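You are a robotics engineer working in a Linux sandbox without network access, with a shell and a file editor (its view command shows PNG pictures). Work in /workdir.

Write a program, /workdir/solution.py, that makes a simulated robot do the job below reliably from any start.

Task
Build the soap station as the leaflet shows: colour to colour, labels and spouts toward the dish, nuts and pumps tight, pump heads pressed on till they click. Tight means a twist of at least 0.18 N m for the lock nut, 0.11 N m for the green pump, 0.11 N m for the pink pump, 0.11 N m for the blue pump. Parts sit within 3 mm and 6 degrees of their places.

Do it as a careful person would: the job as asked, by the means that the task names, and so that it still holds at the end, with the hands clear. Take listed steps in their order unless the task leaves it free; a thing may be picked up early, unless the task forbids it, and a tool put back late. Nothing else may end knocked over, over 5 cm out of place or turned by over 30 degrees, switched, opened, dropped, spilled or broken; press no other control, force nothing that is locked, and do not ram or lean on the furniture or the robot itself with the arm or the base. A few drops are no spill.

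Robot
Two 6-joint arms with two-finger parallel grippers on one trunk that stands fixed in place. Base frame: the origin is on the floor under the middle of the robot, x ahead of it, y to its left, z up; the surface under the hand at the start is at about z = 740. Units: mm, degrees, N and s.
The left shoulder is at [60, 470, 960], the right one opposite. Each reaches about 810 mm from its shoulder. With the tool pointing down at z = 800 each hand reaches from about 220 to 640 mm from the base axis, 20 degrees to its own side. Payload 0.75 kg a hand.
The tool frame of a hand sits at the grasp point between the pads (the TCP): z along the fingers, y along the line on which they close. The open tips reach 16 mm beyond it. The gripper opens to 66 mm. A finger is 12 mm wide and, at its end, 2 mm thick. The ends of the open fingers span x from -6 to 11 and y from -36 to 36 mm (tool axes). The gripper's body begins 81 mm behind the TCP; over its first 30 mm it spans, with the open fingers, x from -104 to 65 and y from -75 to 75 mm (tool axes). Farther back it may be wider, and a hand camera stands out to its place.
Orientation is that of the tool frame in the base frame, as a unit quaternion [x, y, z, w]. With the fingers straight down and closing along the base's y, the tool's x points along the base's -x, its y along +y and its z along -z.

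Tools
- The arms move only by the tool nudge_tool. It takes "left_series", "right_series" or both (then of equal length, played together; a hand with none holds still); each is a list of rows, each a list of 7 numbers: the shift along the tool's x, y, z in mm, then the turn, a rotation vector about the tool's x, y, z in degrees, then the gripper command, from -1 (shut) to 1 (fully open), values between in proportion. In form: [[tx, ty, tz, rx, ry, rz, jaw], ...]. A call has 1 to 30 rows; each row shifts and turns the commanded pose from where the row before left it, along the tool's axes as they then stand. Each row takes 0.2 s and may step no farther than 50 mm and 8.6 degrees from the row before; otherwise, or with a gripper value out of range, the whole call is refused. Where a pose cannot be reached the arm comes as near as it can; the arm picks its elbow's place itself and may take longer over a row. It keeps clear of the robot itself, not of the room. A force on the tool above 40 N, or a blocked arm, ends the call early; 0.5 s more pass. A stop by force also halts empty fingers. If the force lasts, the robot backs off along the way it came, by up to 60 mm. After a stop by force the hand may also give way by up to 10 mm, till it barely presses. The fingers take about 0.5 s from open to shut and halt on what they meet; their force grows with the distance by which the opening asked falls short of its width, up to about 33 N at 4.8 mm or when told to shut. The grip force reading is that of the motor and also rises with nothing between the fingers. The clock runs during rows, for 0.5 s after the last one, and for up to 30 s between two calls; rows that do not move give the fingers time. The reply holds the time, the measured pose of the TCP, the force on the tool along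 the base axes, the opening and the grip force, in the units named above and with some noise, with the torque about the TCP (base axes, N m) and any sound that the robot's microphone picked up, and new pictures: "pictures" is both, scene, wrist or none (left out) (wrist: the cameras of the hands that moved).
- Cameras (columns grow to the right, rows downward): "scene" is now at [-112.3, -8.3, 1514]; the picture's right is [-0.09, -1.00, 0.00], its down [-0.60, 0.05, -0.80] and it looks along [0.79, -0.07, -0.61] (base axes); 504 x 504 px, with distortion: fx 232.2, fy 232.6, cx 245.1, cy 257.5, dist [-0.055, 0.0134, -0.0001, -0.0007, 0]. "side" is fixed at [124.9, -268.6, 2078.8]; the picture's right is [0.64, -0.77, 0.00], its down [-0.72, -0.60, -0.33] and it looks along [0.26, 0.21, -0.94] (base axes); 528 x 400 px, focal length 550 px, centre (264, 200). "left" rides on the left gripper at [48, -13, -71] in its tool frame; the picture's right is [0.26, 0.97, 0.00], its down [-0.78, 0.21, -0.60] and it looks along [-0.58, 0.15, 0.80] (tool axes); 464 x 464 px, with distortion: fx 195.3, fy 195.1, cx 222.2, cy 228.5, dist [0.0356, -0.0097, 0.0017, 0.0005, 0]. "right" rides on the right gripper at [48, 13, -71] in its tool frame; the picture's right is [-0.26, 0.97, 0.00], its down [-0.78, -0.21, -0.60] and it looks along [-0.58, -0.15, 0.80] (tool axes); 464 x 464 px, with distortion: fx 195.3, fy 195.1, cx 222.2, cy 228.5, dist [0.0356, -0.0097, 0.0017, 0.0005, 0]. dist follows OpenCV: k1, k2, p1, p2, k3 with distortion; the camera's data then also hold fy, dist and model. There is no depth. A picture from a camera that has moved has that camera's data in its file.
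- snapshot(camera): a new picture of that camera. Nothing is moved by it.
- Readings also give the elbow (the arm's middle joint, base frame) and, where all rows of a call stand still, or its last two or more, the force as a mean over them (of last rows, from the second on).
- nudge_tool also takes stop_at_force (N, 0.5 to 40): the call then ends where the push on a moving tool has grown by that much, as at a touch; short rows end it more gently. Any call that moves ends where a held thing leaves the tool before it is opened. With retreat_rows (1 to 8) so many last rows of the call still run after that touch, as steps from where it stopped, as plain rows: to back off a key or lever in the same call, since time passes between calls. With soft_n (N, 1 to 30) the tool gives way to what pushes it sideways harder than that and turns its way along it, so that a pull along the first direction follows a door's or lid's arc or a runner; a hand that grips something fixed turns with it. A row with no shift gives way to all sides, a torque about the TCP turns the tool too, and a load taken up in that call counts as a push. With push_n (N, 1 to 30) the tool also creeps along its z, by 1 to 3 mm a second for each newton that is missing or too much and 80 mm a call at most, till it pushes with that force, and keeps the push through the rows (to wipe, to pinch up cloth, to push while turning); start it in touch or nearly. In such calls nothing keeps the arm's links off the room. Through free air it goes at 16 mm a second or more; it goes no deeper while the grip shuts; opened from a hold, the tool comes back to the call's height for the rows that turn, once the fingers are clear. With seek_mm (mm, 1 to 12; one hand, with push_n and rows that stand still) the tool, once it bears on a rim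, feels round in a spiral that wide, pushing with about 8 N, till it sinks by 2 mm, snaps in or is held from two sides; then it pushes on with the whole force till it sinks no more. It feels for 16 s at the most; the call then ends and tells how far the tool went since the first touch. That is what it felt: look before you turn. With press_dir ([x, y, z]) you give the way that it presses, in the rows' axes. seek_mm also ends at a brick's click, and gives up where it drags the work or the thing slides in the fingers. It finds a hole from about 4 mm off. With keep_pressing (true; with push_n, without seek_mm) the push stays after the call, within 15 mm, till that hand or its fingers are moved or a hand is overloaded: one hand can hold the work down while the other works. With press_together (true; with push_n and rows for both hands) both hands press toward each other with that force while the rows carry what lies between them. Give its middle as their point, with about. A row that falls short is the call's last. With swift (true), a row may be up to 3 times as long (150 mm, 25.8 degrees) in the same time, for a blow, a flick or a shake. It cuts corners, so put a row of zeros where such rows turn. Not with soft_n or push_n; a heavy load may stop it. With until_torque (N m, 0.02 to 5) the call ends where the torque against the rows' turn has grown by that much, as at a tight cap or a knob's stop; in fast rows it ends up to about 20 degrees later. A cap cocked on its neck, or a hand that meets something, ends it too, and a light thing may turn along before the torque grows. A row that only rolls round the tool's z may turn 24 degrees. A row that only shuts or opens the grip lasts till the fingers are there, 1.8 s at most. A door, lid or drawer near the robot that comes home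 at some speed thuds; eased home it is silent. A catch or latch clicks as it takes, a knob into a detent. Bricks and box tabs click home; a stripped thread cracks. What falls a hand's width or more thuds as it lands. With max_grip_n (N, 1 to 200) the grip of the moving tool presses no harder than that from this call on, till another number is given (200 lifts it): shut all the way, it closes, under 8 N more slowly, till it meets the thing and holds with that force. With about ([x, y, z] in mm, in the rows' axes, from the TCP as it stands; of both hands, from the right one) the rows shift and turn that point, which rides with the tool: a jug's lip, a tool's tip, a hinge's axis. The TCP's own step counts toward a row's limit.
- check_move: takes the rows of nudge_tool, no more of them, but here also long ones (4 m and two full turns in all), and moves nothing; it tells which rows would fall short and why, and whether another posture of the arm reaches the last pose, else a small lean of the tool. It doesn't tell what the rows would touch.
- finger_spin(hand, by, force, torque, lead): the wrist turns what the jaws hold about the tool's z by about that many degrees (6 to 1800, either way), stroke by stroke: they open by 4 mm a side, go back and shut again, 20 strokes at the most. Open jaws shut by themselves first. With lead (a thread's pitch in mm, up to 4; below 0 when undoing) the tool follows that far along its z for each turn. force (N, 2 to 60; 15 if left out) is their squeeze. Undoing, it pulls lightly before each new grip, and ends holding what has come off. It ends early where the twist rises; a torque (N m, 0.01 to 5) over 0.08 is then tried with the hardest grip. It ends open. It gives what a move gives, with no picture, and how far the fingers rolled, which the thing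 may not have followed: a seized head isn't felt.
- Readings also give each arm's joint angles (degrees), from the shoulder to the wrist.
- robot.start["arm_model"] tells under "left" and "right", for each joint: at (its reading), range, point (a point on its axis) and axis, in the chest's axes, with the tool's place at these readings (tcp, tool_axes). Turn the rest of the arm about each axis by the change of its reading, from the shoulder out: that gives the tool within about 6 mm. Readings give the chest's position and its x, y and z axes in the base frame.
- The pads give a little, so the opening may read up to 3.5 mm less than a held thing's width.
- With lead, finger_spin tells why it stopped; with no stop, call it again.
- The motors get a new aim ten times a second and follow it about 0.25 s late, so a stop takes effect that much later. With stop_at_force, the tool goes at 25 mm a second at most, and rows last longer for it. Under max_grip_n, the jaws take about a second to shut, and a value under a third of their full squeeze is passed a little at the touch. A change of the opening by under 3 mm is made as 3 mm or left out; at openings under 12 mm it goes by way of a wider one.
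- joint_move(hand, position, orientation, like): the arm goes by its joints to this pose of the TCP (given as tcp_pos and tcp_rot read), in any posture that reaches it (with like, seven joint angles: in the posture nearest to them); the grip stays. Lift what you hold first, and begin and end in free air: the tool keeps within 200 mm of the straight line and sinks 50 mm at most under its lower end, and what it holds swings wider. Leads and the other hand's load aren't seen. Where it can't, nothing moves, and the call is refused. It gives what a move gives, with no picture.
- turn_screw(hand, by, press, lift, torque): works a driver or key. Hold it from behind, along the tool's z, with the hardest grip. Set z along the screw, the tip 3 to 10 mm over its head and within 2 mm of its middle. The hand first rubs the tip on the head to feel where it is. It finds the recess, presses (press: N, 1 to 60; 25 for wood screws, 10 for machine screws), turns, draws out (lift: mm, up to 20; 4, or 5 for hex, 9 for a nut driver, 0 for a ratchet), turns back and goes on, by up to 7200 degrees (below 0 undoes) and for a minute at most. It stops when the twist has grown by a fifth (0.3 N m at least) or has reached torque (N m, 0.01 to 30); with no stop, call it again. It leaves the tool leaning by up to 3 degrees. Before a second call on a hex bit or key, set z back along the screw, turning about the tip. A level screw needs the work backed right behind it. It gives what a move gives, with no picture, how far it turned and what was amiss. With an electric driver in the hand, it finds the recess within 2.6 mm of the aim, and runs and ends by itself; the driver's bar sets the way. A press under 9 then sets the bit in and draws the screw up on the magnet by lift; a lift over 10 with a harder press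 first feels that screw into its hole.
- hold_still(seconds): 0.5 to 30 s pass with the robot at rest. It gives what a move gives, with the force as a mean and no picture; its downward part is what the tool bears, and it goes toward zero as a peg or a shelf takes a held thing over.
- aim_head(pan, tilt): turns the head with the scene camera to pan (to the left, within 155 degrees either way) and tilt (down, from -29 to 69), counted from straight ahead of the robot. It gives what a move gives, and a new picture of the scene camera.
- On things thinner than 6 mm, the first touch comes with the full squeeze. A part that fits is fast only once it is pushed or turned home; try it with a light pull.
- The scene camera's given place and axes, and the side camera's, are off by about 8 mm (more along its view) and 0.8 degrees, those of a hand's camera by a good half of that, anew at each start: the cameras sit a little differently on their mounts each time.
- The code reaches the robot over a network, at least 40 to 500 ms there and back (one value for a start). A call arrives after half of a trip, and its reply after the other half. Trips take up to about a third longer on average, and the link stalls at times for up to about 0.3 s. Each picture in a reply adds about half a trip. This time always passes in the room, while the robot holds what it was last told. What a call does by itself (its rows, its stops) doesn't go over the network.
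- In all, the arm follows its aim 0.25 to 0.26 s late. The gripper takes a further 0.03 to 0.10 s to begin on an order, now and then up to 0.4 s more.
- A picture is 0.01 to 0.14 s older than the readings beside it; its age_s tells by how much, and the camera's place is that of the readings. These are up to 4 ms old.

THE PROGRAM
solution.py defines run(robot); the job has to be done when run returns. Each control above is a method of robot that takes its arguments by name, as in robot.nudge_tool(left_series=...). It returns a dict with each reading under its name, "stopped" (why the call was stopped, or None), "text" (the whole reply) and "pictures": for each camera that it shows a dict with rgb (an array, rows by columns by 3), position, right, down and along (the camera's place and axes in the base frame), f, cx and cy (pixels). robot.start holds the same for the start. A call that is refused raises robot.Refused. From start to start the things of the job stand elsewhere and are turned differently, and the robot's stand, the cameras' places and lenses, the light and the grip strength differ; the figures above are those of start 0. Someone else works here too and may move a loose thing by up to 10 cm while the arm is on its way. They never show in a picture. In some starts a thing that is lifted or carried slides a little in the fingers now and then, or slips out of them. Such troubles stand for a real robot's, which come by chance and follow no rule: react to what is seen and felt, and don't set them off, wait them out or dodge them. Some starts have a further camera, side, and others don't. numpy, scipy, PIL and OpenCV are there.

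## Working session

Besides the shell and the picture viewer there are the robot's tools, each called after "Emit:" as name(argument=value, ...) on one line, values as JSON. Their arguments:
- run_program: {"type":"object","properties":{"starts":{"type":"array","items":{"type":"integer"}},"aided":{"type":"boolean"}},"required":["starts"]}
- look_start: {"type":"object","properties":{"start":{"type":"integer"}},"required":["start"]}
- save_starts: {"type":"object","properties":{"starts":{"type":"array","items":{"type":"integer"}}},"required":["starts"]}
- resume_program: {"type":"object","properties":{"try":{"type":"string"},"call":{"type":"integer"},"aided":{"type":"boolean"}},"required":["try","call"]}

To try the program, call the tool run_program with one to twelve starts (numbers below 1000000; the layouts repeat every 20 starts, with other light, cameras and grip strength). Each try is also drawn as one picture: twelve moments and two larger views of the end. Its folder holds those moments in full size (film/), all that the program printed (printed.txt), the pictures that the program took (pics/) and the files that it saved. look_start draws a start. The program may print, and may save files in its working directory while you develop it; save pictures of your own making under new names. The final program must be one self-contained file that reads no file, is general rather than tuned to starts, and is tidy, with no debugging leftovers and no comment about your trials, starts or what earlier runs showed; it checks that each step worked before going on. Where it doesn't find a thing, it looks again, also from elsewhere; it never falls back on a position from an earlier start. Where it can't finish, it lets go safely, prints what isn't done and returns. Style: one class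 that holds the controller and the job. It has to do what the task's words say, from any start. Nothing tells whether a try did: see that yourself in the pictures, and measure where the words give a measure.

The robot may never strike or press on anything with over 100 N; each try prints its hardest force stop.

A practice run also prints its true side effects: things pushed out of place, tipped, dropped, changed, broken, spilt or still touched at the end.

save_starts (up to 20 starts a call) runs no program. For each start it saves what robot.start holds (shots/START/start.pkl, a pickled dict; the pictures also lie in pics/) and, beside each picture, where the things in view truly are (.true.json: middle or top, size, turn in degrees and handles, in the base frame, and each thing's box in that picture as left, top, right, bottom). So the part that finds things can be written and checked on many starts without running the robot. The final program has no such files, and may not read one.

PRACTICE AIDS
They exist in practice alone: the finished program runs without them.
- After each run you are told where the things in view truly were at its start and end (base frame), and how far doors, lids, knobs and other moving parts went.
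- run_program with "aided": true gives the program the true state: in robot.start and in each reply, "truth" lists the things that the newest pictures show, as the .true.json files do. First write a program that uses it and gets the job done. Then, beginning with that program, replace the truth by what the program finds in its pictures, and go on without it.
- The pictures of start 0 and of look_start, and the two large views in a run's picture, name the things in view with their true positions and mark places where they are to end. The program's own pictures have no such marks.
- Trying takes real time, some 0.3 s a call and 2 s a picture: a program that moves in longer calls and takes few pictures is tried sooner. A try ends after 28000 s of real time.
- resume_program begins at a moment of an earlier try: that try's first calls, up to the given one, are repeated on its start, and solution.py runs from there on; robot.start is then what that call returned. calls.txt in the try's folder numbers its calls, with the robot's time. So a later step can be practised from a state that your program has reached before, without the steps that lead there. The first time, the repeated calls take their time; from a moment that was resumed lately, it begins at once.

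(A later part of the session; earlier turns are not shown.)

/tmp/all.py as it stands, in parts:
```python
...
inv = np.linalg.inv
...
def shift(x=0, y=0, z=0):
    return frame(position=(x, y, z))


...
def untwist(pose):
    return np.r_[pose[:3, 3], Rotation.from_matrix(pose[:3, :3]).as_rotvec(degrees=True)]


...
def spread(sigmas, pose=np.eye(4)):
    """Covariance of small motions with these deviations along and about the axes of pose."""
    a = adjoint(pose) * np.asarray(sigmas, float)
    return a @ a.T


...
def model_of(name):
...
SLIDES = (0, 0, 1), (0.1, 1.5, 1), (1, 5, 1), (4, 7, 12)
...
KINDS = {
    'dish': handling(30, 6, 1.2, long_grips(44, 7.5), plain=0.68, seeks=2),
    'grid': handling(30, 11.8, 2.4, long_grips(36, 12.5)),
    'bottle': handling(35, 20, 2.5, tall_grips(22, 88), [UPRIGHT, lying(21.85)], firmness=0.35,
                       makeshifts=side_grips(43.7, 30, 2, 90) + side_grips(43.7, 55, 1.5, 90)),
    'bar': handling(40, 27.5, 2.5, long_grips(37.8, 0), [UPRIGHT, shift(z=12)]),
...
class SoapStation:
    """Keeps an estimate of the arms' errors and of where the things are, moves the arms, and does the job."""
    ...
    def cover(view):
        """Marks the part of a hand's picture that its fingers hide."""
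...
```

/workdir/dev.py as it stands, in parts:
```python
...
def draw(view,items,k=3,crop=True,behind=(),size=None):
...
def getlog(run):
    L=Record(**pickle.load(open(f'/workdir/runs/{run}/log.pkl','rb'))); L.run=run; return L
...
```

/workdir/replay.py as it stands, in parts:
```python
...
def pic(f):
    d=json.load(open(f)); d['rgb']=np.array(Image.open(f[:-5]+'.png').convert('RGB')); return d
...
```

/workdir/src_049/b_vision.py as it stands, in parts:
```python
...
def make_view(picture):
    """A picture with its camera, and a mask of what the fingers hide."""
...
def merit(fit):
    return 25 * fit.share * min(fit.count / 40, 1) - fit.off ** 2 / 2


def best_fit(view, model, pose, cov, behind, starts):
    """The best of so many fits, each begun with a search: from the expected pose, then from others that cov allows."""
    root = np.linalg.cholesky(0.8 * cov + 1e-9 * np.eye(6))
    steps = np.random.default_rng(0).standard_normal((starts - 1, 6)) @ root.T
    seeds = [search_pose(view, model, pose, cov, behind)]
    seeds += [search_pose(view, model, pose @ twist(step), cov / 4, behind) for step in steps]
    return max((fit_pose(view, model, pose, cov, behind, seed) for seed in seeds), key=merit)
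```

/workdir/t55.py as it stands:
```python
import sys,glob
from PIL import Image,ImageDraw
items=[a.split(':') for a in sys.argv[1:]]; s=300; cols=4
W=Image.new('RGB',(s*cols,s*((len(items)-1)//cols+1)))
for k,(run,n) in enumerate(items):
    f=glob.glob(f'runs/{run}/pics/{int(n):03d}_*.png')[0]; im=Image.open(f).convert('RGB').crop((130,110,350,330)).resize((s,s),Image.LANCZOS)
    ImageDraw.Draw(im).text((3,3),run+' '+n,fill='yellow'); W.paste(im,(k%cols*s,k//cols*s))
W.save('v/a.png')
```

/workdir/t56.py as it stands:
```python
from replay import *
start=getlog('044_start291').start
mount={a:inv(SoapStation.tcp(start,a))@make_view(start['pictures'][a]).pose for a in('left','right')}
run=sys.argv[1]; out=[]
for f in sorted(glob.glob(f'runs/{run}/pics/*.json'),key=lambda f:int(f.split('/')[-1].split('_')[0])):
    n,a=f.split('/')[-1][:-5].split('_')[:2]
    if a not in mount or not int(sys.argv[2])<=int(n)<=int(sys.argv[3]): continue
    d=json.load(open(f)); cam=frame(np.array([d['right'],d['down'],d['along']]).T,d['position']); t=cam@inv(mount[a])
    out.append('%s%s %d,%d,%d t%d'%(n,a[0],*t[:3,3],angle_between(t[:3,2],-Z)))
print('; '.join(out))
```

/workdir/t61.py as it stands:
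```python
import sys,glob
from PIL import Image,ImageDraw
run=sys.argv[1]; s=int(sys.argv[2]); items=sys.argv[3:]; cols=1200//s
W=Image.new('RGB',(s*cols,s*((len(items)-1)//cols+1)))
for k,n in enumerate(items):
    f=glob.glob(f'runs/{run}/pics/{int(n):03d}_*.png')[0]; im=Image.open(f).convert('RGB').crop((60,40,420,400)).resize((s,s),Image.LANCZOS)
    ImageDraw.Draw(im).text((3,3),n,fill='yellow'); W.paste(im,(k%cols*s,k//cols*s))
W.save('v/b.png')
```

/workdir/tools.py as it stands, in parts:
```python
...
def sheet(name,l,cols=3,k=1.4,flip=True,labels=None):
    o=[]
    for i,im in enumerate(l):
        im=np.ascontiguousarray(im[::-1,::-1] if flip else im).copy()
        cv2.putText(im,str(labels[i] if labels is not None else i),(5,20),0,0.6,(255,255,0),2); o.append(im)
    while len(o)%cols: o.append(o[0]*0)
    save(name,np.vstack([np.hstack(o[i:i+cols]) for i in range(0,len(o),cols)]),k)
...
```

```bash
cd /workdir && python t56.py 049_start368 730 900; python t61.py 049_start374 300 714 717 718 720 736 740 741 745 759 784 788 790; sed -n 718,742p runs/049_start374/calls.txt | tr '\n' ';' | sed 's/ s nudge_tool//g'; cat src/g_survey.py | sed -n 60,150p
```

```text
730l 478,134,888 t12; 736l 479,133,914 t12; 737l 478,131,920 t2; 739l 478,132,897 t2; 741l 478,132,863 t2; 742l 478,131,863 t2; 750l 480,129,872 t3; 752l 477,133,863 t2; 754l 479,130,867 t2; 755l 479,131,868 t2; 761l 479,131,870 t2; 764l 476,134,864 t2; 766l 478,133,864 t2; 768l 477,133,863 t2; 769l 478,134,863 t3; 770l 478,134,863 t3; 773l 476,136,900 t2; 774l 539,451,907 t3; 776l 536,450,878 t2; 778l 537,450,879 t2; 781l 537,450,837 t2; 783l 535,449,930 t2; 784l 502,187,975 t2; 786l 500,185,961 t2; 787l 503,187,928 t2; 789l 500,185,884 t2; 791l 502,185,890 t3; 792l 502,185,890 t3; 799l 501,185,914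 t2; 800l 501,183,920 t2; 802l 502,186,896 t1; 804l 503,185,897 t2; 806l 502,186,863 t2; 808l 504,184,866 t2; 816l 504,181,872 t3; 818l 503,185,864 t2; 823l 505,184,874 t2; 825l 502,185,863 t2; 827l 505,184,867 t3; 828l 504,184,869 t3; 831l 502,184,865 t3; 832l 502,187,864 t3; 836l 501,187,903 t3; 837l 542,263,923 t36; 838l 436,155,935 t20; 839l 500,106,988 t14; 841l 477,318,813 t2; 843l 473,320,785 t2; 844l 474,319,785 t2; 847l 474,319,762 t2; 851l 474,318,793 t2; 852l 450,79,929 t2; 854l 446,83,911 t12; 856l 445,82,911 t13; 857l 445,82,912 t13; 872l 441,86,884 t11; 876l 527,145,1011 t24; 877l 443,113,955 t15; 878l 373,21,924 t31; 882l 397,52,941 t31; 883l 522,157,991 t24; 884l 347,60,921 t31; 885l 472,171,975 t11; 888l 544,243,924 t36; 889l 444,208,933 t32; 891l 519,272,922 t33; 892l 438,145,969 t7; 895l 546,166,959 t18; 896l 473,246,948 t32; 897l 502,236,938 t23; 898l 452,129,955 t5
718 1684.5;719 1688.5;720 1692.0;721 1698.8;722 1702.9;723 1706.0;724 1715.8;725 1718.2;726 1720.3;727 1722.4;728 1724.4;729 1728.2;730 1731.8;731 1734.9;732 1737.3;733 1738.8;734 1742.3;735 1746.1;736 1749.1;737 1750.9;738 1753.2;739 1755.5;740 1761.0;741 1765.4;742 1768.4;        model, kind, fits = model_of(name), kind_of(name), []
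        floor = (TRAY_FLOOR if kind else TABLE) + raised
        others = self.bodies(self.things.get(name), *(arm.held for arm in self.arms))
        solids = [body for body in others if kind and all(body[0] is not tray.model for tray in self.trays)]

        def vacant(pose):
            return gap_to(np.vstack([place(pose, model.skin[::3]), place(pose, model.centre)]), solids, 0) > -4

        def attempt(seed, rest):
            fit = fit_views(views, model, seed, (1.5 * cell, 1.5 * cell, 2, 0.5, 0.5, 4), others)
            rise = fit.pose[2, 3] - rest[2, 3] - floor
            if vacant(fit.pose):
                fits.append(Record(**vars(fit), rest=rest,
                                   score=fit.share * min(fit.count * cell / 120, 1) - 0.004 * abs(rise)))

        for rest in kind.poses if kind else [np.eye(4)]:
            seeds = likely_poses(views, model, shift(z=floor) @ rest, centre, radius, cell)
            for seed in itertools.islice(filter(vacant, seeds), tries):
                attempt(seed, rest)
        if not fits:
            return Record(share=0.0, count=0)
        best = max(fits, key=lambda fit: fit.score)
        for along in (-9, -4.5, 4.5, 9) if model.size > 60 else ():
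            attempt(best.pose @ shift(along), best.rest)
        best = max(fits, key=lambda fit: fit.score)
        note('locate', name, 'share %.2f n %d' % (best.share, best.count), untwist(best.pose), raised)
        leaning = fit_freely(views, model, best.pose, others) if kind else best
        if leaning.share > best.share + 0.07 and vacant(leaning.pose):
            best = leaning
        if raised or best is leaning and kind:
            return Record(pose=best.pose, share=best.share, count=best.count, sigmas=(2, 2, 2, 2, 2, 2))
        flat = upright(*best.pose[:2, 3], self.floor_at(best.pose[:3, 3]) if kind else TABLE,
                       yaw_of(best.pose @ inv(best.rest)))
        return Record(pose=flat @ best.rest, share=best.share, count=best.count, sigmas=(2.5, 2.5, 0.5, 0.3, 0.3, 2))

    def search(self, name, centre, views=()):
        """Finds a thing in these pictures, else in new ones, taken round centre and then ever farther from it."""
        kind, stand = kind_of(name), self.things['stand'].pose[:3, 3]
        cell, least = (2, kind.plain) if kind else (3, 0.55)
        spots = [centre] * (1 + bool(views))
        spots += [centre + 190 * heading(angle) for angle in (90, -90, 180, 0, 135, -135, 45, -45)]
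        for spot in spots:
            spot = np.r_[spot[:2], TABLE + 25]
            views = self.posed(views or list(self.look_round(self.nearest_arm(spot), spot, 5, (270, 330))))
            self.check_trays(views)
            fits = [self.locate(name, views, spot, 170, cell)] if views else []
            if fits and kind and name in self.things and fits[0].share < least + 0.15 and norm(spot - stand) < 220:
                fits += [self.locate(name, views, stand, 130, raised=raised) for raised in STAND_LEVELS]
            fit = max((fit for fit in fits if fit.count > 60), key=lambda fit: fit.share, default=None)
            if fit and fit.share > least:
                thing = self.add_thing(name, fit.pose, fit.sigmas)
                if name.endswith('bottle'):
                    self.find_label(thing, views)
                return thing
            views = ()
        raise Trouble(f'the {name} is not to be found')

    def labels(self, bottle, views):
        """For each of a bottle's four faces, how much speaks for its bearing the label."""
        hue, pose = HUE[bottle.name.split()[0]], self.pose_of(bottle)
        return np.array([label_evidence(self.posed(views), pose @ turn(Z, yaw), hue, self.bodies(bottle))
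                         for yaw in range(0, 360, 90)])

    def find_label(self, bottle, views):
        """Turns the estimate of a bottle so that its front is the face with the label."""
        evidence, centre = self.labels(bottle, views), place(self.pose_of(bottle), bottle.model.centre)
        for _ in range(3):
            if np.diff(np.sort(evidence))[-1] < 0.6:
                evidence += self.labels(bottle, list(self.look_round(self.nearest_arm(centre), centre, 3)))
        note('label', bottle.name, evidence)
        self.assume(bottle, bottle.parent, bottle.pose @ turn(Z, 90 * evidence.argmax()), (2, 2, 1, 0.5, 0.5, 2))

    def inspect(self, thing):
        """Makes sure of where a thing is, and searches for it if it is not where it was."""
        centre, views, seen = place(self.pose_of(thing), thing.model.centre), [], 0
        for view in self.look_round(self.nearest_arm(centre), centre, 5, (220, 300)):
            views.append(view)
            fit = self.see(view, thing, 0.5 if thing.kind else 0.6)
            seen += fit.good
            if seen >= 2 and 2 * seen > len(views):
                self.check_trays(views)
                return
        self.search(thing.name, centre, views)

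    def find_stand(self):
        """Finds the stand, the colours of its pockets and the leaflet with the head's camera."""
        hues = np.array([HUE[colour][:3] for colour in COLOURS])
        for pan, tilt in ((0, 50), (15, 42), (-15, 42), (0, 58), (35, 50), (-35, 50)):
            self.read(self.robot.aim_head(pan=pan, tilt=tilt))
            view = make_view(self.reply['pictures']['scene'])
            stand = self.locate('stand', [view], (480, 8 * pan), 400, 4, 12)
```

View /workdir/v/b.png

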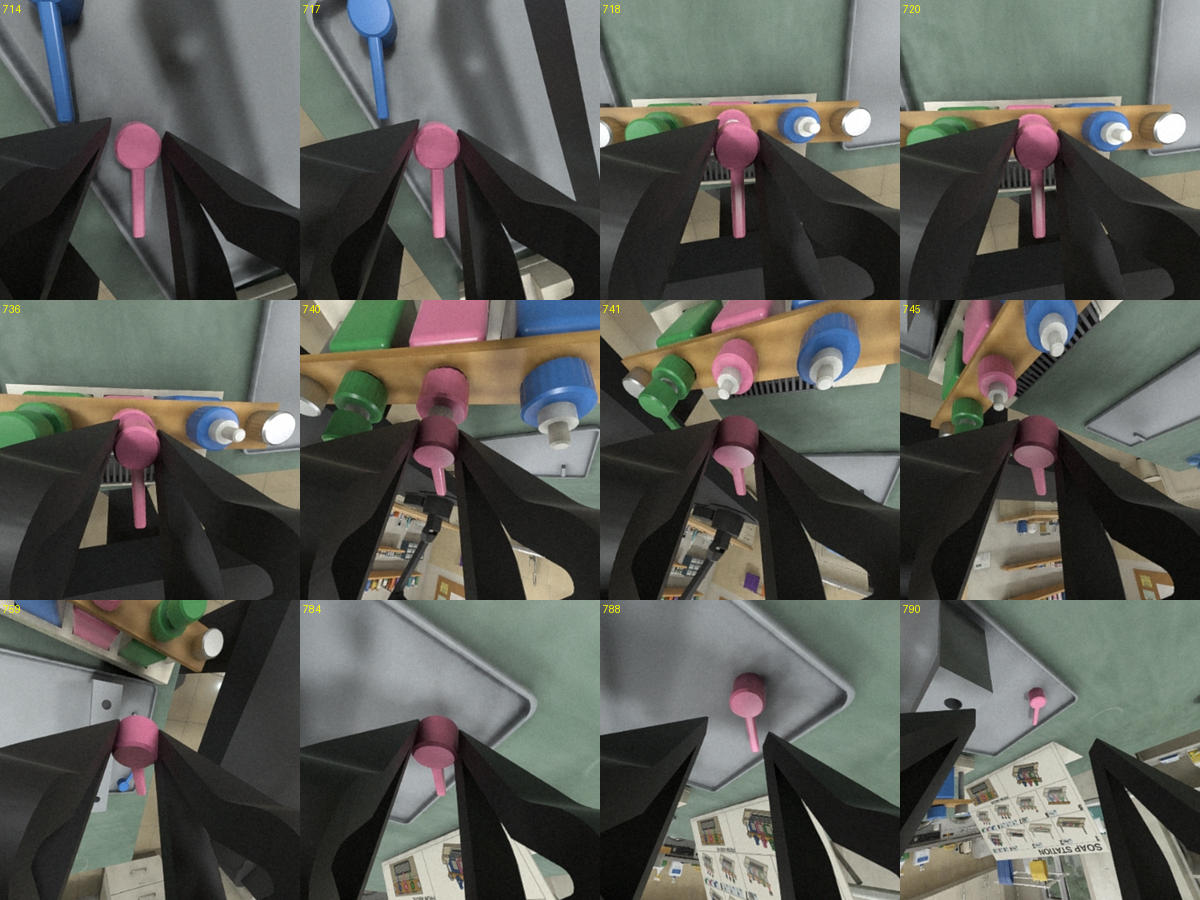

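```bash
cd /workdir && python t55.py 049_start374:694 049_start374:707 049_start374:720 049_start374:736 049_start368:851 049_start368:852 049_start368:854 049_start368:857 049_start368:872 049_start368:876 049_start368:877 049_start368:878;  sed -n 852,878p runs/049_start368/calls.txt | tr '\n' ';' | sed 's/ s nudge_tool//g'; echo; sed -n 690,708p runs/049_start374/calls.txt | tr '\n' ';' | sed 's/ s nudge_tool//g'; ls runs/049_start374 runs/049_start374/film; ls runs/049_start374/pics | grep "^736"; cat runs/049_start374/pics/736_left.json | head -c 900; grep -n "def head_model" -A12 src/c_things.py; grep -n "def pump_model" -A12 src/c_things.py
```

```text
852 1795.8;853 1797.2;854 1801.7;855 1805.0;856 1810.1;857 1816.6;858 1819.5;859 1822.4;860 1825.5;861 1833.1;862 1835.4;863 1839.5;864 1842.5;865 1845.6;866 1853.5;867 1857.8;868 1860.7;869 1862.7;870 1866.4;871 1874.6;872 1877.7;873 1881.2;874 1884.3;875 1887.8;876 1891.5;877 1896.1;878 1899.0;
690 1551.3;691 1554.7;692 1561.9;693 1565.3;694 1570.2;695 1575.8;696 1578.9;697 1585.6;698 1589.6;699 1593.7;700 1599.7;701 1604.8;702 1614.9;703 1616.0;704 1620.5;705 1623.4;706 1627.4;707 1630.5;708 1635.3;runs/049_start374:
calls.txt
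film
film.png
pics
printed.txt
solution.py

runs/049_start374/film:
00_0s.png
01_47s.png
02_134s.png
03_192s.png
04_310s.png
05_483s.png
06_746s.png
07_975s.png
08_1201s.png
09_1405s.png
10_1737s.png
11_2132s.png
736_left.json
736_left.png
{"position": [386.5, 27.2, 975.5], "right": [-0.0598, -0.9914, 0.1165], "down": [-0.9425, 0.0946, 0.3205], "along": [-0.3287, -0.0907, -0.9401], "f": 195.3, "cx": 222.2, "cy": 228.5, "fy": 195.1, "dist": [0.0356, -0.0097, 0.0017, 0.0005, 0], "model": "radial", "age_s": 0.102}106:def head_model(colour):
107-    hue, levels = HUE[colour], ((1, 15.6), (-1, 14))
108-    spout = [edge((s, -52, z), (s, -13, z), face * Z, s * X, hue, radius=2, step=1.5) for s in (-1, 1)
109-             for face, z in levels]
110-    spout += [edge((-2, -52, z), (2, -52, z), face * Z, -Y, hue, radius=2, step=1.5) for face, z in levels]
111-    return shape([ring(Z * 17.5, 11.4, 1, hue, rounding=1.5, step=1.5), ring(ORIGIN, 11.4, -1, hue, step=1.5),
112-                  barrel(0, 0, (1, 15), 11.4, hue, 1.5), *spout],
113-                 [cylinder(0, 0, (0, 17.5), 11.4), box((-3, 3), (-54, -10), (12, 17.5))], period=360)
114-
115-
116-def tray_model(rack):
117-    edges = [rectangle((-134.2, 134.2), (-114, 114), 14.3, 1, EITHER, radius=2, corner=12, step=5)]
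118-    solids = [box((s * 129, s * 134), (-114, 114), (0, 14.5)) for s in (-1, 1)]
95:def pump_model(colour):
96-    hue = HUE[colour]
97-    return shape([ring(Z * 18.4, 15.05, 1, hue, rounding=1.5, step=1.5), ring(ORIGIN, 15.05, -1, hue, step=1.5),
98-                  barrel(0, 0, (1, 16), 15.05, hue, 1.5), barrel(0, 0, (20, 27), 7.5, EITHER, 1.5),
99-                  ring(Z * 27.15, 7.5, 1, EITHER), barrel(0, 0, (29, 36), 3.75, EITHER, 1.5),
100-                  ring(Z * 38.2, 3.75, 1, EITHER, rounding=1),
101-                  barrel(0, 0, (-16, -2), 5.5, EITHER, 3), barrel(0, 0, (-68, -21), 2.5, EITHER, 4)],
102-                 [cylinder(0, 0, (0, 18.4), 15), cylinder(0, 0, (18, 27), 7.5), cylinder(0, 0, (27, 38), 3.75),
103-                  cylinder(0, 0, (-17, 0), 5.5), cylinder(0, 0, (-70, -17), 2.5)], period=0)
104-
105-
106-def head_model(colour):
107-    hue, levels = HUE[colour], ((1, 15.6), (-1, 14))
```

View /workdir/v/a.png

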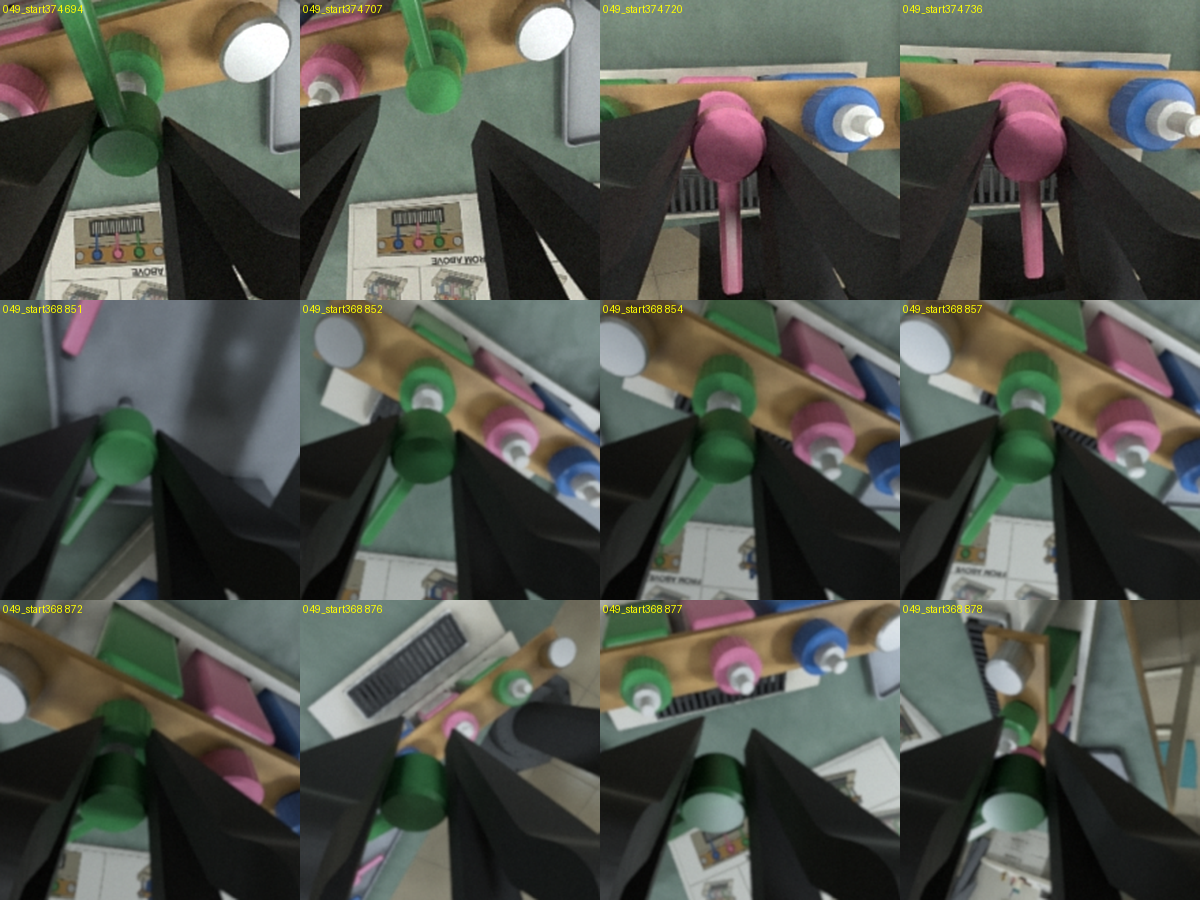

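```bash
cd /workdir; python t61.py 049_start368 200 878 882 883 884 885 888 889 891 892 895 896 897 898 901 902 903 904 908;  sed -n 878,912p runs/049_start368/calls.txt | tr '\n' ';' | sed 's/ s nudge_tool//g'; echo; grep -h -B12 -A1 "unclicked" runs/04[68]*/trace.txt | grep "unclicked\|fit .*head\|TROUBLE\|left\|down" | cut -c1-130; python t56.py 047_start332 822 850; ls -l --time-style=full-iso runs/049_start3*/film.png runs/049_start364/pics/{100,700}* | cut -c30-120
```

```text
878 1899.0;879 1901.3;880 1903.8;881 1908.7;882 1917.2;883 1919.7;884 1924.0;885 1926.9;886 1930.4;887 1934.8;888 1937.7;889 1941.5;890 1947.0;891 1949.6;892 1957.0;893 1959.7;894 1963.4;895 1967.3;896 1970.6;897 1976.6;898 1979.5;899 1983.4;900 1987.2;901 1989.7;902 1995.8;903 1998.0;904 1999.4;905 2003.8;906 2009.2;907 2011.6;908 2015.1;909 2018.6;910 2023.3;911 2025.8;912 2033.9;
781 2036.2 nudge_tool {'the left tool went since the first touch': [-3.7, -3.3, -2.0]}
783 2039.7 down [-19.99  21.43   0.82   1.59   1.     0.27]
788 2047.6    fit blue head FAR share 0.81 n 60 off 3.0 [ -1.5   2.5  -0.9 -20.8  -8.1   4.7]
788 2047.6 unclicked [-36.35  50.88 -20.41 -13.61  -4.88   6.42]
788 2047.6 TROUBLE the blue head has missed its pump
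862 1931.6 STOPPED nudge_tool stopped in row 2 (left hand): it sank and bears again, or is held from two sides; the commanded pose
862 1931.6 nudge_tool {'the left tool went since the first touch': [3.6, -2.9, -10.0]}
864 1943.6 STOPPED nudge_tool stopped in row 2 (left hand): it sank and bears again, or is held from two sides; the commanded pose
864 1943.6 nudge_tool {'the left tool went since the first touch': [3.9, -1.3, -5.7]}
866 1947.2 down [-15.47 -18.54   0.33  -0.98   1.02  -0.03]
870 1952.3    fit green head BAD share 0.01 n 0 off 0.0 [-0. -0. -0. -0. -0.  0.]
870 1952.3 unclicked [-13.5  -16.74  -7.25   0.03   0.28  -0.21]
870 1952.3 TROUBLE the green head has missed its pump
1036 2448.2 nudge_tool {'the left tool went since the first touch': [2.4, 4.2, -3.4]}
1038 2451.1 down [ 4.16 -2.65  6.23 -0.06  0.92  0.52]
1045 2460.0    fit blue head BAD share 0.01 n 0 off 0.0 [ 0.  0. -0.  0.  0.  0.]
1045 2460.0 unclicked [  1.64   5.83 -11.38   5.26   5.37   3.82]
1045 2460.0 TROUBLE the blue head has missed its pump
783 1761.0 down [ 0.05 -0.09  6.83  0.06  0.09  0.05]
793 1774.1    fit green head BAD share 0.03 n 1 off 0.0 [ 0.  0.  0.  0. -0. -0.]
793 1774.1 unclicked [ 0.08 -3.3  -0.29  1.32  1.06  0.63]
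793 1774.1 TROUBLE the green head has missed its pump
823l 376,314,792 t11; 824l 331,21,922 t10; 826l 326,21,916 t20; 840l 321,27,924 t21; 841l 329,22,941 t2; 843l 329,21,916 t2; 847l 327,40,992 t21; 848l 265,10,911 t38; 849l 338,15,979 t8; 850l 219,68,924 t38
436 1970-01-01 00:00:00.000000000 +0000 runs/049_start364/film.png
473 1970-01-01 00:00:00.000000000 +0000 runs/049_start365/film.png
933 1970-01-01 00:00:00.000000000 +0000 runs/049_start366/film.png
696 1970-01-01 00:00:00.000000000 +0000 runs/049_start367/film.png
579 1970-01-01 00:00:00.000000000 +0000 runs/049_start368/film.png
009 1970-01-01 00:00:00.000000000 +0000 runs/049_start369/film.png
546 1970-01-01 00:00:00.000000000 +0000 runs/049_start370/film.png
163 1970-01-01 00:00:00.000000000 +0000 runs/049_start371/film.png
870 1970-01-01 00:00:00.000000000 +0000 runs/049_start372/film.png
722 1970-01-01 00:00:00.000000000 +0000 runs/049_start373/film.png
007 1970-01-01 00:00:00.000000000 +0000 runs/049_start374/film.png
178 1970-01-01 00:00:00.000000000 +0000 runs/049_start375/film.pngls: cannot access 'runs/049_start364/pics/100*': No such file or directory
ls: cannot access 'runs/049_start364/pics/700*': No such file or directory
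```

View /workdir/v/b.png

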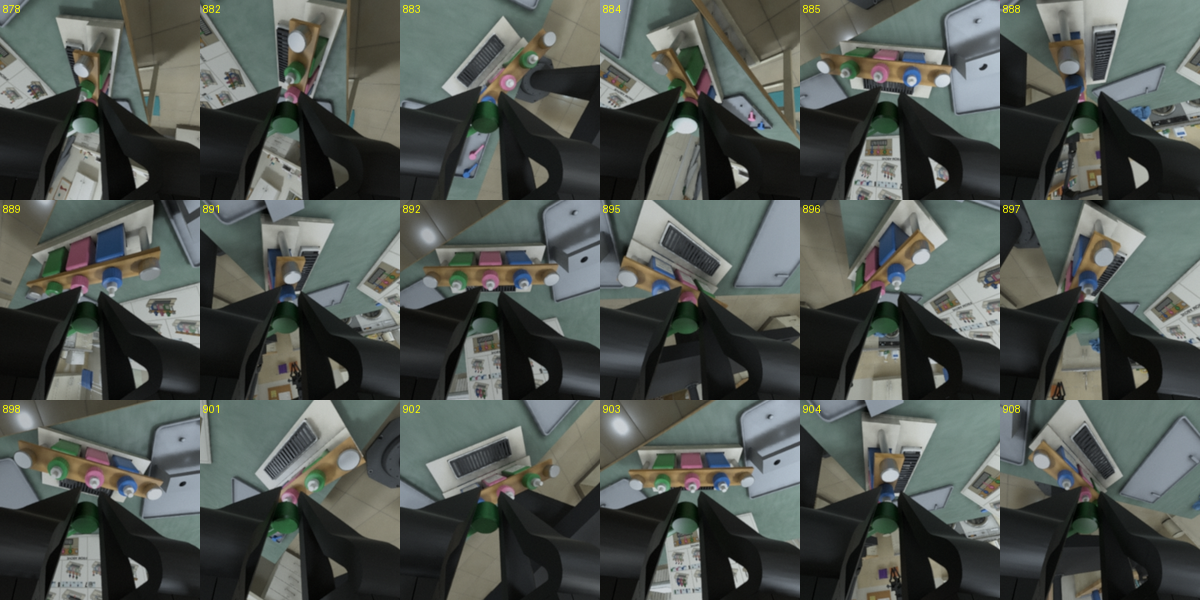

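```bash
cd /workdir && cat > t70.py <<'E'
from replay import *
L=getlog('042_start279')
F=[f for f in L.fits if f['name']=='green head' and f['width']<25][0]
def view(run,n):
    v=make_view(pic(glob.glob(f'runs/{run}/pics/{n}_*.json')[0])); v.arm=Record(width=22,mount=F['mount']); SoapStation.cover(v); return v
def ladder(M,v,pose,inhand,cov0,behind=()):
    slack=spread((3,.3,3,1,5,3),inv(inhand)@shift(z=10)); out=[]
    for share,pen,starts in SLIDES:
        f=best_fit(v,M,pose,cov0+share*slack,behind,starts); out.append(f)
        print('   ',share,'share %.2f n %d off %.1f merit %.1f'%(f.share,f.count,f.off,merit(f)),untwist(inv(pose)@f.pose).round(1))
    return out
ims=[];labs=[]
M=model_of('green head')
for run,ns,yaw,tilt in (('049_start368',(851,852,854),-120,0),('047_start332',(823,824,826),None,10)):
    v=view(run,ns[0]); best=None
    for g in KINDS['head'].grips:
        if g.tilt!=tilt: continue
        f=best_fit(v,M,inv(F['mount'])@inv(g.pose),spread((2,2,2,1,1,2)),(),6)
        if best is None or merit(f)>merit(best): best=f
    f=best; print(run,f.share,f.count,merit(f)); ims.append(draw(v,[(M,f.pose)],size=300)); labs.append(ns[0])
    for n in ns[1:]:
        w=view(run,n); print(n); o=ladder(M,w,f.pose,F['mount']@f.pose,spread((.4,)*6))
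        if n==ns[1]: ims+= [draw(w,[(M,f.pose)],size=300),draw(w,[(M,o[2].pose)],size=300),draw(w,[(M,o[3].pose)],size=300)]; labs+=[n,'slid','far']
sheet('a',ims,4,1,True,labs)
E
time python t70.py; grep -n "def merit" -A6 src/b_vision.py; grep -h "head \(SLID\|FAR\|ok crept\)" runs/04[02]*/trace.txt | cut -c1-120 | awk '/SLID|FAR/' ; grep -c "head ok" runs/042*/trace.txt | head -3
```

```text
049_start368 0.7494743019625738 38.972663702053836 17.5993004999093
852
    0 share 0.41 n 21 off 0.9 merit 5.0 [ 0.3 -0.   0.1 -0.1  0.1  0.2]
    0.1 share 0.43 n 22 off 0.6 merit 5.9 [ 0.1 -0.   0.2 -0.3 -0.   0.4]
    1 share 0.42 n 22 off 0.4 merit 5.8 [-0.1  0.2 -0.  -0.8 -0.   0.9]
    4 share 0.54 n 31 off 0.7 merit 10.5 [ 0.7 -1.3 -0.2  3.8  0.5  1.1]
854
    0 share 0.44 n 22 off 0.8 merit 6.0 [ 0.3 -0.   0.1 -0.   0.1  0.1]
    0.1 share 0.48 n 24 off 0.7 merit 7.0 [ 0.2 -0.5  0.5 -0.2 -0.   0.2]
    1 share 0.54 n 27 off 0.5 merit 9.1 [ 0.5 -1.2 -0.  -0.4 -0.2  0. ]
    4 share 0.58 n 31 off 0.4 merit 11.4 [ 0.7 -1.6 -0.6  0.1 -0.4  0.3]
047_start332 0.3634151772948583 29.391706896629668 5.008964524510407
824
    0 share 0.37 n 30 off 0.1 merit 7.0 [ 0.  0. -0. -0.  0. -0.]
    0.1 share 0.37 n 30 off 0.5 merit 7.0 [-0.1 -0.3  0.4 -0.2  0.1  0.1]
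    1 share 0.38 n 30 off 1.2 merit 6.6 [-0.6 -2.1  1.9  2.5 -0.5  0.9]
    4 share 0.40 n 33 off 0.6 merit 8.2 [ 0.1  0.7  0.2 -4.6  1.2 -0.3]
826
    0 share 0.36 n 29 off 0.3 merit 6.7 [-0.1 -0.1  0.1 -0.  -0.   0. ]
    0.1 share 0.37 n 29 off 0.5 merit 6.6 [-0.2 -0.4  0.3 -0.1  0.   0.2]
    1 share 0.40 n 32 off 1.0 merit 7.8 [-0.5 -1.8  2.3 -0.3  0.3  0.8]
    4 share 0.40 n 32 off 0.4 merit 8.0 [-0.4 -1.7  0.8 -2.3  0.7  0.4]
281:def merit(fit):
282-    return 25 * fit.share * min(fit.count / 40, 1) - fit.off ** 2 / 2
283-
284-
285-def best_fit(view, model, pose, cov, behind, starts):
286-    """The best of so many fits, each begun with a search: from the expected pose, then from others that cov allows."""
287-    root = np.linalg.cholesky(0.8 * cov + 1e-9 * np.eye(6))
766 1517.2    fit blue head SLID share 0.74 n 31 off 0.6 [ 0.7 -1.2 -0.8 -0.2 -0.3 -0.6]
810 1925.1    fit green head SLID share 0.58 n 46 off 1.2 [-0.3 -0.2 -0.4  2.6  0.2 -1.5]
829 1977.6    fit pink head SLID share 0.89 n 38 off 3.2 [13.8 11.6 -0.  -0.   0.   0.4]
727 1443.1    fit pink head FAR share 0.77 n 39 off 0.9 [-1.  -1.2 -4.   1.7 -1.1  0.4]
755 1482.8    fit blue head SLID share 0.73 n 29 off 1.2 [-1.1  1.6  2.  -0.5 -0.8 -1.7]
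739 1717.8    fit blue head SLID share 0.87 n 74 off 1.4 [-0.3 -2.6  2.5  0.2 -0.7  0. ]
754 1635.6    fit blue head SLID share 0.87 n 39 off 0.3 [ 0.1 -0.   0.4 -0.2  0.2  1.1]
724 1540.0    fit blue head SLID share 0.74 n 28 off 1.0 [-1.1  2.   1.2 -1.1 -1.  -0.7]
684 1599.7    fit blue head FAR share 0.85 n 66 off 1.6 [-1.5  3.1 -3.1  7.1  0.6 -3.5]
750 1744.3    fit green head SLID share 0.85 n 92 off 2.2 [-11.4  -0.8  -0.3   0.   -0.    4. ]
776 1798.1    fit pink head SLID share 0.80 n 82 off 3.0 [-15.5  -4.2  -0.3   0.1   0.    3.7]
804 1850.9    fit blue head SLID share 0.84 n 91 off 2.6 [-13.   -2.1  -0.1  -0.    0.    4.7]
754 1690.1    fit blue head FAR share 0.76 n 58 off 2.2 [  0.1  -0.1  -2.9 -11.4  -3.1   8.8]
774 1723.8    fit blue head SLID share 0.60 n 43 off 2.6 [-0.2  1.7  2.1 -2.3  0.1 -2.1]
runs/042_start260/trace.txt:53
runs/042_start261/trace.txt:35
runs/042_start262/trace.txt:42
real	0m3.855s
user	0m4.451s
sys	0m0.183s
```

View /workdir/v/a.png

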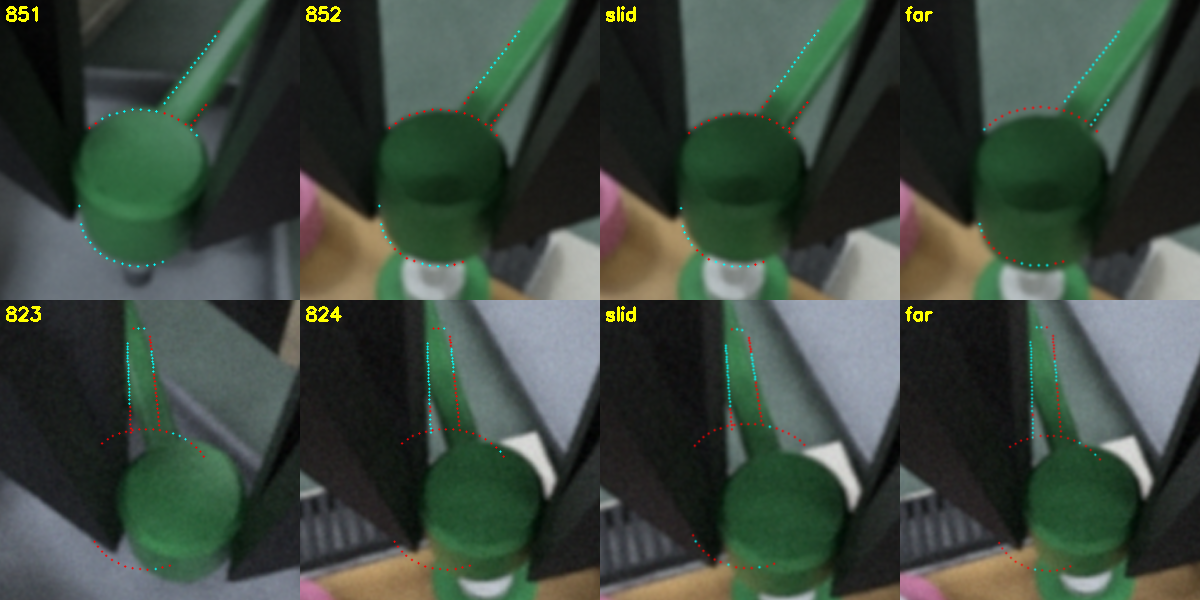

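```bash
cd /workdir && sed -n 150,291p src/b_vision.py; grep -n "HUE\b.*=\|EITHER *=" src/*.py; sed -n 1,40p src/g_survey.py
```

```text
    flat = cv2.undistortPoints(np.asarray(uv, float).reshape(-1, 1, 2), view.matrix, view.dist).reshape(-1, 2)
    return np.c_[flat, np.ones(len(flat))]


def lookup(image, uv, outside=None):
    """The values of an image at these pixels."""
    grid = np.asarray(uv, np.float32).reshape(len(uv), -1, 2)
    border = (dict(borderMode=cv2.BORDER_REPLICATE) if outside is None
              else dict(borderMode=cv2.BORDER_CONSTANT, borderValue=(outside,) * 4))
    return cv2.remap(image, grid, None, cv2.INTER_LINEAR, **border).reshape(uv.shape[:-1] + image.shape[2:])


def blurred(view, sigma):
    if sigma not in view.blurred:
        view.blurred[sigma] = cv2.GaussianBlur(view.rgb, (0, 0), sigma)
    return view.blurred[sigma]


def in_sight(view, points, behind=()):
    """Which points (camera frame) are in the picture and clear of the fingers and of other things."""
    uv = pixels(view, points)
    clear = (points[:, 2] > 10) & (lookup(view.covered, uv, 1) < 0.5)
    clear &= (uv > 3).all(1) & (uv < np.array(view.rgb.shape[1::-1]) - 4).all(1)
    for model, pose in behind:
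        centre, back = place(pose, model.centre), inv(pose)
        near = clear & (norm(np.cross(unit(points), centre), axis=1) < model.size + 2)
        if near.any():
            clear[near] = ~hidden(model.planes, place(back, points[near] - 3 * unit(points[near])), back[:3, 3], 0.7)
    return clear


def project_edges(view, model, pose, behind):
    """A model's visible samples in the picture: pixel, inward normal, contrast, and motion per unit twist."""
    points, along, inward, cue = visible_edges(model, inv(pose)[:3, 3])
    if len(points):
        keep = in_sight(view, place(pose, points), behind)
        points, along, inward, cue = points[keep], along[keep], inward[keep], cue[keep]
    if len(points) < 6:
        return None
    uv = pixels(view, place(pose, points))
    slope = np.stack([pixels(view, place(pose, points + 0.1 * axis)) - uv for axis in (X, Y, Z)], -1) / 0.1
    tangent = np.einsum('nij,nj->ni', slope, along)
    normal = unit(tangent[:, ::-1] * (1, -1))
    normal *= np.sign(np.einsum('ni,nij,nj->n', normal, slope, inward))[:, None]
    motion = np.concatenate([slope, np.cross(points[:, None], slope) * RAD], -1)
    return Record(uv=uv, normal=normal, cue=cue, motion=motion, points=points,
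                  weight=np.minimum(norm(tangent, axis=1), 1.0))


def contrast(image, uv, normal, cue, gap):
    """The contrast across the edge at uv (samples by trials), in units of a plain edge."""
    step = normal[:, None] * gap
    value = np.einsum('nkc,nc->nk', lookup(image, uv + step) - lookup(image, uv - step), cue[:, :3])
    return np.where(cue[:, 3:] > 0, np.abs(value), value)


def search_pose(view, model, pose, cov, behind=()):
    """Searches the poses that cov allows for the one whose outline best lies on the picture's edges."""
    rng = np.random.default_rng(0)
    start, root = pose, np.linalg.cholesky(cov + 1e-9 * np.eye(6))
    mean, factor = np.zeros(6), np.eye(6) * 1.2
    for _ in range(7):
        pose = start @ twist(root @ mean)
        seen = project_edges(view, model, pose, behind)
        if seen is None:
            break
        pick = slice(None, None, len(seen.uv) // 130 + 1)
        motion = seen.motion[pick] @ root
        reach = np.sqrt(((motion @ factor) ** 2).sum((1, 2)).mean())
        if reach < 0.8:
            break
        sigma = float(np.clip(round(reach / 5), 1, 4))
        trials = rng.standard_normal((900, 6)) @ factor.T
        trials[0] = 0
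        uv = seen.uv[pick, None] + (motion @ trials.T).transpose(0, 2, 1)
        value = contrast(blurred(view, sigma), uv, seen.normal[pick], seen.cue[pick], 1.2 * sigma)
        value = value / (np.abs(value) + 1) * (1 - lookup(view.covered, uv, 1))
        score = np.average(value, 0, seen.weight[pick]) - 0.004 * ((mean + trials) ** 2).sum(1)
        best = trials[np.argsort(-score)[:25]]
        centre = best[:3].mean(0)
        factor = np.linalg.cholesky(0.6 * (best - centre).T @ (best - centre) / len(best) + 0.05 * factor @ factor.T)
        mean = mean + centre
    return start @ twist(root @ mean)


def find_edges(view, seen, reach):
    """For each sample: how far inward the picture's edge lies (pixels), and how plain it is (0 to 1)."""
    offsets = np.arange(-reach - 1.5, reach + 1.75, 0.5)
    uv = seen.uv[:, None] + offsets[:, None] * seen.normal[:, None]
    side = seen.normal[:, None, ::-1] * (1, -1)
    light = sum(lookup(view.light, uv + k * side) for k in (-1, 0, 1)) / 3
    inner, outer = light[:, 4:], light[:, :-4]
    seeming, linear = (np.einsum('nkc,nc->nk', step, seen.cue[:, :3]) for step in (
        255 * (inner ** (1 / GAMMA) - outer ** (1 / GAMMA)), inner - outer))
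    seeming, linear = (np.where(seen.cue[:, 3:] > 0, np.abs(a), a) for a in (seeming, linear))
    before, mid, after, seeming = linear[:, :-2], linear[:, 1:-1], linear[:, 2:], seeming[:, 1:-1]
    peak = (mid >= before) & (mid > after) & (seeming > 0.2) & (lookup(view.covered, uv[:, 3:-3], 1) < 0.5)
    plain = np.where(peak, seeming / (np.abs(seeming) + 1), 0)
    k = np.argmax(plain * np.exp(-0.5 * (offsets[3:-3] / reach) ** 2), 1)
    before, mid, after, plain = (a[np.arange(len(k)), k] for a in (before, mid, after, plain))
    return offsets[k + 3] + np.clip(0.25 * (after - before) / np.maximum(2 * mid - before - after, 1e-9), -1, 1), plain


def fit_pose(view, model, pose, cov, behind=(), seed=None):
    """Fits a model to a picture, from a pose (camera frame) whose covariance is cov (model frame).

    The result tells the pose, its covariance, what the picture alone says of it (info), the share of
    the outline that was found, and how far the pose lies from the one expected (in deviations).
    """
    expected, pose, prior = pose, pose if seed is None else seed, inv(cov + 1e-8 * np.eye(6))
    for reach in (4, 3, 2.5, 2):
        seen = project_edges(view, model, pose, behind)
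        if seen is None:
            return Record(pose=expected, cov=cov, info=np.zeros((6, 6)), pull=np.zeros(6), share=0.0,
                          count=0, shown=0, off=0.0)
        offset, plain = find_edges(view, seen, reach)
        slope = np.einsum('ni,nij->nj', seen.normal, seen.motion)
        away, step = untwist(inv(expected) @ pose), np.zeros(6)
        for _ in range(4):
            miss = offset - slope @ step
            weight = 2 * seen.weight * plain / (1 + (miss / (0.3 * reach)) ** 2) ** 2
            info = (slope.T * weight) @ slope
            step = np.linalg.solve(info + prior, slope.T @ (weight * offset) - prior @ away)
        pose = pose @ twist(step)
    away = untwist(inv(expected) @ pose)
    found = np.minimum(2.5 * plain, 1) * (np.abs(miss) < 1.0)
    return Record(pose=pose, cov=inv(info + prior), info=info, pull=slope.T @ (weight * miss),
                  share=np.average(found, 0, seen.weight), count=(found * seen.weight).sum(), shown=seen.weight.sum(),
                  off=np.sqrt(away @ prior @ away))


def merit(fit):
    return 25 * fit.share * min(fit.count / 40, 1) - fit.off ** 2 / 2


def best_fit(view, model, pose, cov, behind, starts):
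    """The best of so many fits, each begun with a search: from the expected pose, then from others that cov allows."""
    root = np.linalg.cholesky(0.8 * cov + 1e-9 * np.eye(6))
    steps = np.random.default_rng(0).standard_normal((starts - 1, 6)) @ root.T
    seeds = [search_pose(view, model, pose, cov, behind)]
    seeds += [search_pose(view, model, pose @ twist(step), cov / 4, behind) for step in steps]
    return max((fit_pose(view, model, pose, cov, behind, seed) for seed in seeds), key=merit)
src/b_vision.py:12:EITHER = (1 / 50, 1 / 50, 1 / 50, 1)
src/b_vision.py:14:HUE = {'green': (-1 / 22, 1 / 15, -1 / 47, 0), 'pink': (1 / 22, -1 / 22, 0, 0), 'blue': (-1 / 22, 0, 1 / 22, 0)}
    # ------------------------------------------------------------ looking round

    def look_round(self, arm, target, count, distances=(250, 330)):
        """Yields pictures of a point, taken from well-spread places and with the wrist in many postures."""
        points, postures, marks = self.obstacles(arm.held), [], []
        for _ in range(600):
            yaw = bearing(target - arm.shoulder) + self.rng.uniform(-160, 160)
            tilt, lean = self.rng.uniform((-25, -22), (35, 22))
            tool = self.viewpoint(arm, target, self.rng.uniform(*distances), yaw, tilt, lean)
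            q = self.joints_for(arm, tool)
            if effort(q) < 2.5 and self.clearance(arm, q, points, 66, 25) >= 25:
                postures.append(q)
                marks.append(np.r_[place(tool, arm.mount[:3, 3]) / 60, q[3:] / (40, 40, 120)])
            if len(postures) >= 12 * count:
                break
        chosen, gaps = [], -np.array([effort(q) for q in postures])
        while len(chosen) < min(count, len(postures)):
            chosen.append(gaps.argmax())
            gaps = norm(np.array(marks)[:, None] - np.array(marks)[chosen], axis=2).min(1)
        arm.jaw = arm.jaw if arm.held else 1.0
        for q in sorted((postures[k] for k in chosen), key=lambda q: -q[5] * np.sign(arm.q[5])):
            yield self.travel(arm, self.tool_at(arm, q), look=True)

    def nearest_arm(self, point):
        """The arm that is nearest to a point, with the other one out of its way."""
        arm = min(self.arms, key=lambda arm: norm(point - arm.shoulder))
        self.make_room(arm)
        return arm

    def posed(self, views):
        """The hands' pictures, each with its camera's pose as it is now estimated."""
        for view in views:
            view.pose = self.tool_at(view.arm, view.q) @ view.arm.mount
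        return views

    @staticmethod
    def within(tray, point):
        return (np.abs(place(inv(tray.pose), point)[:2]) < (130, 110)).all()

    def floor_at(self, point):
```

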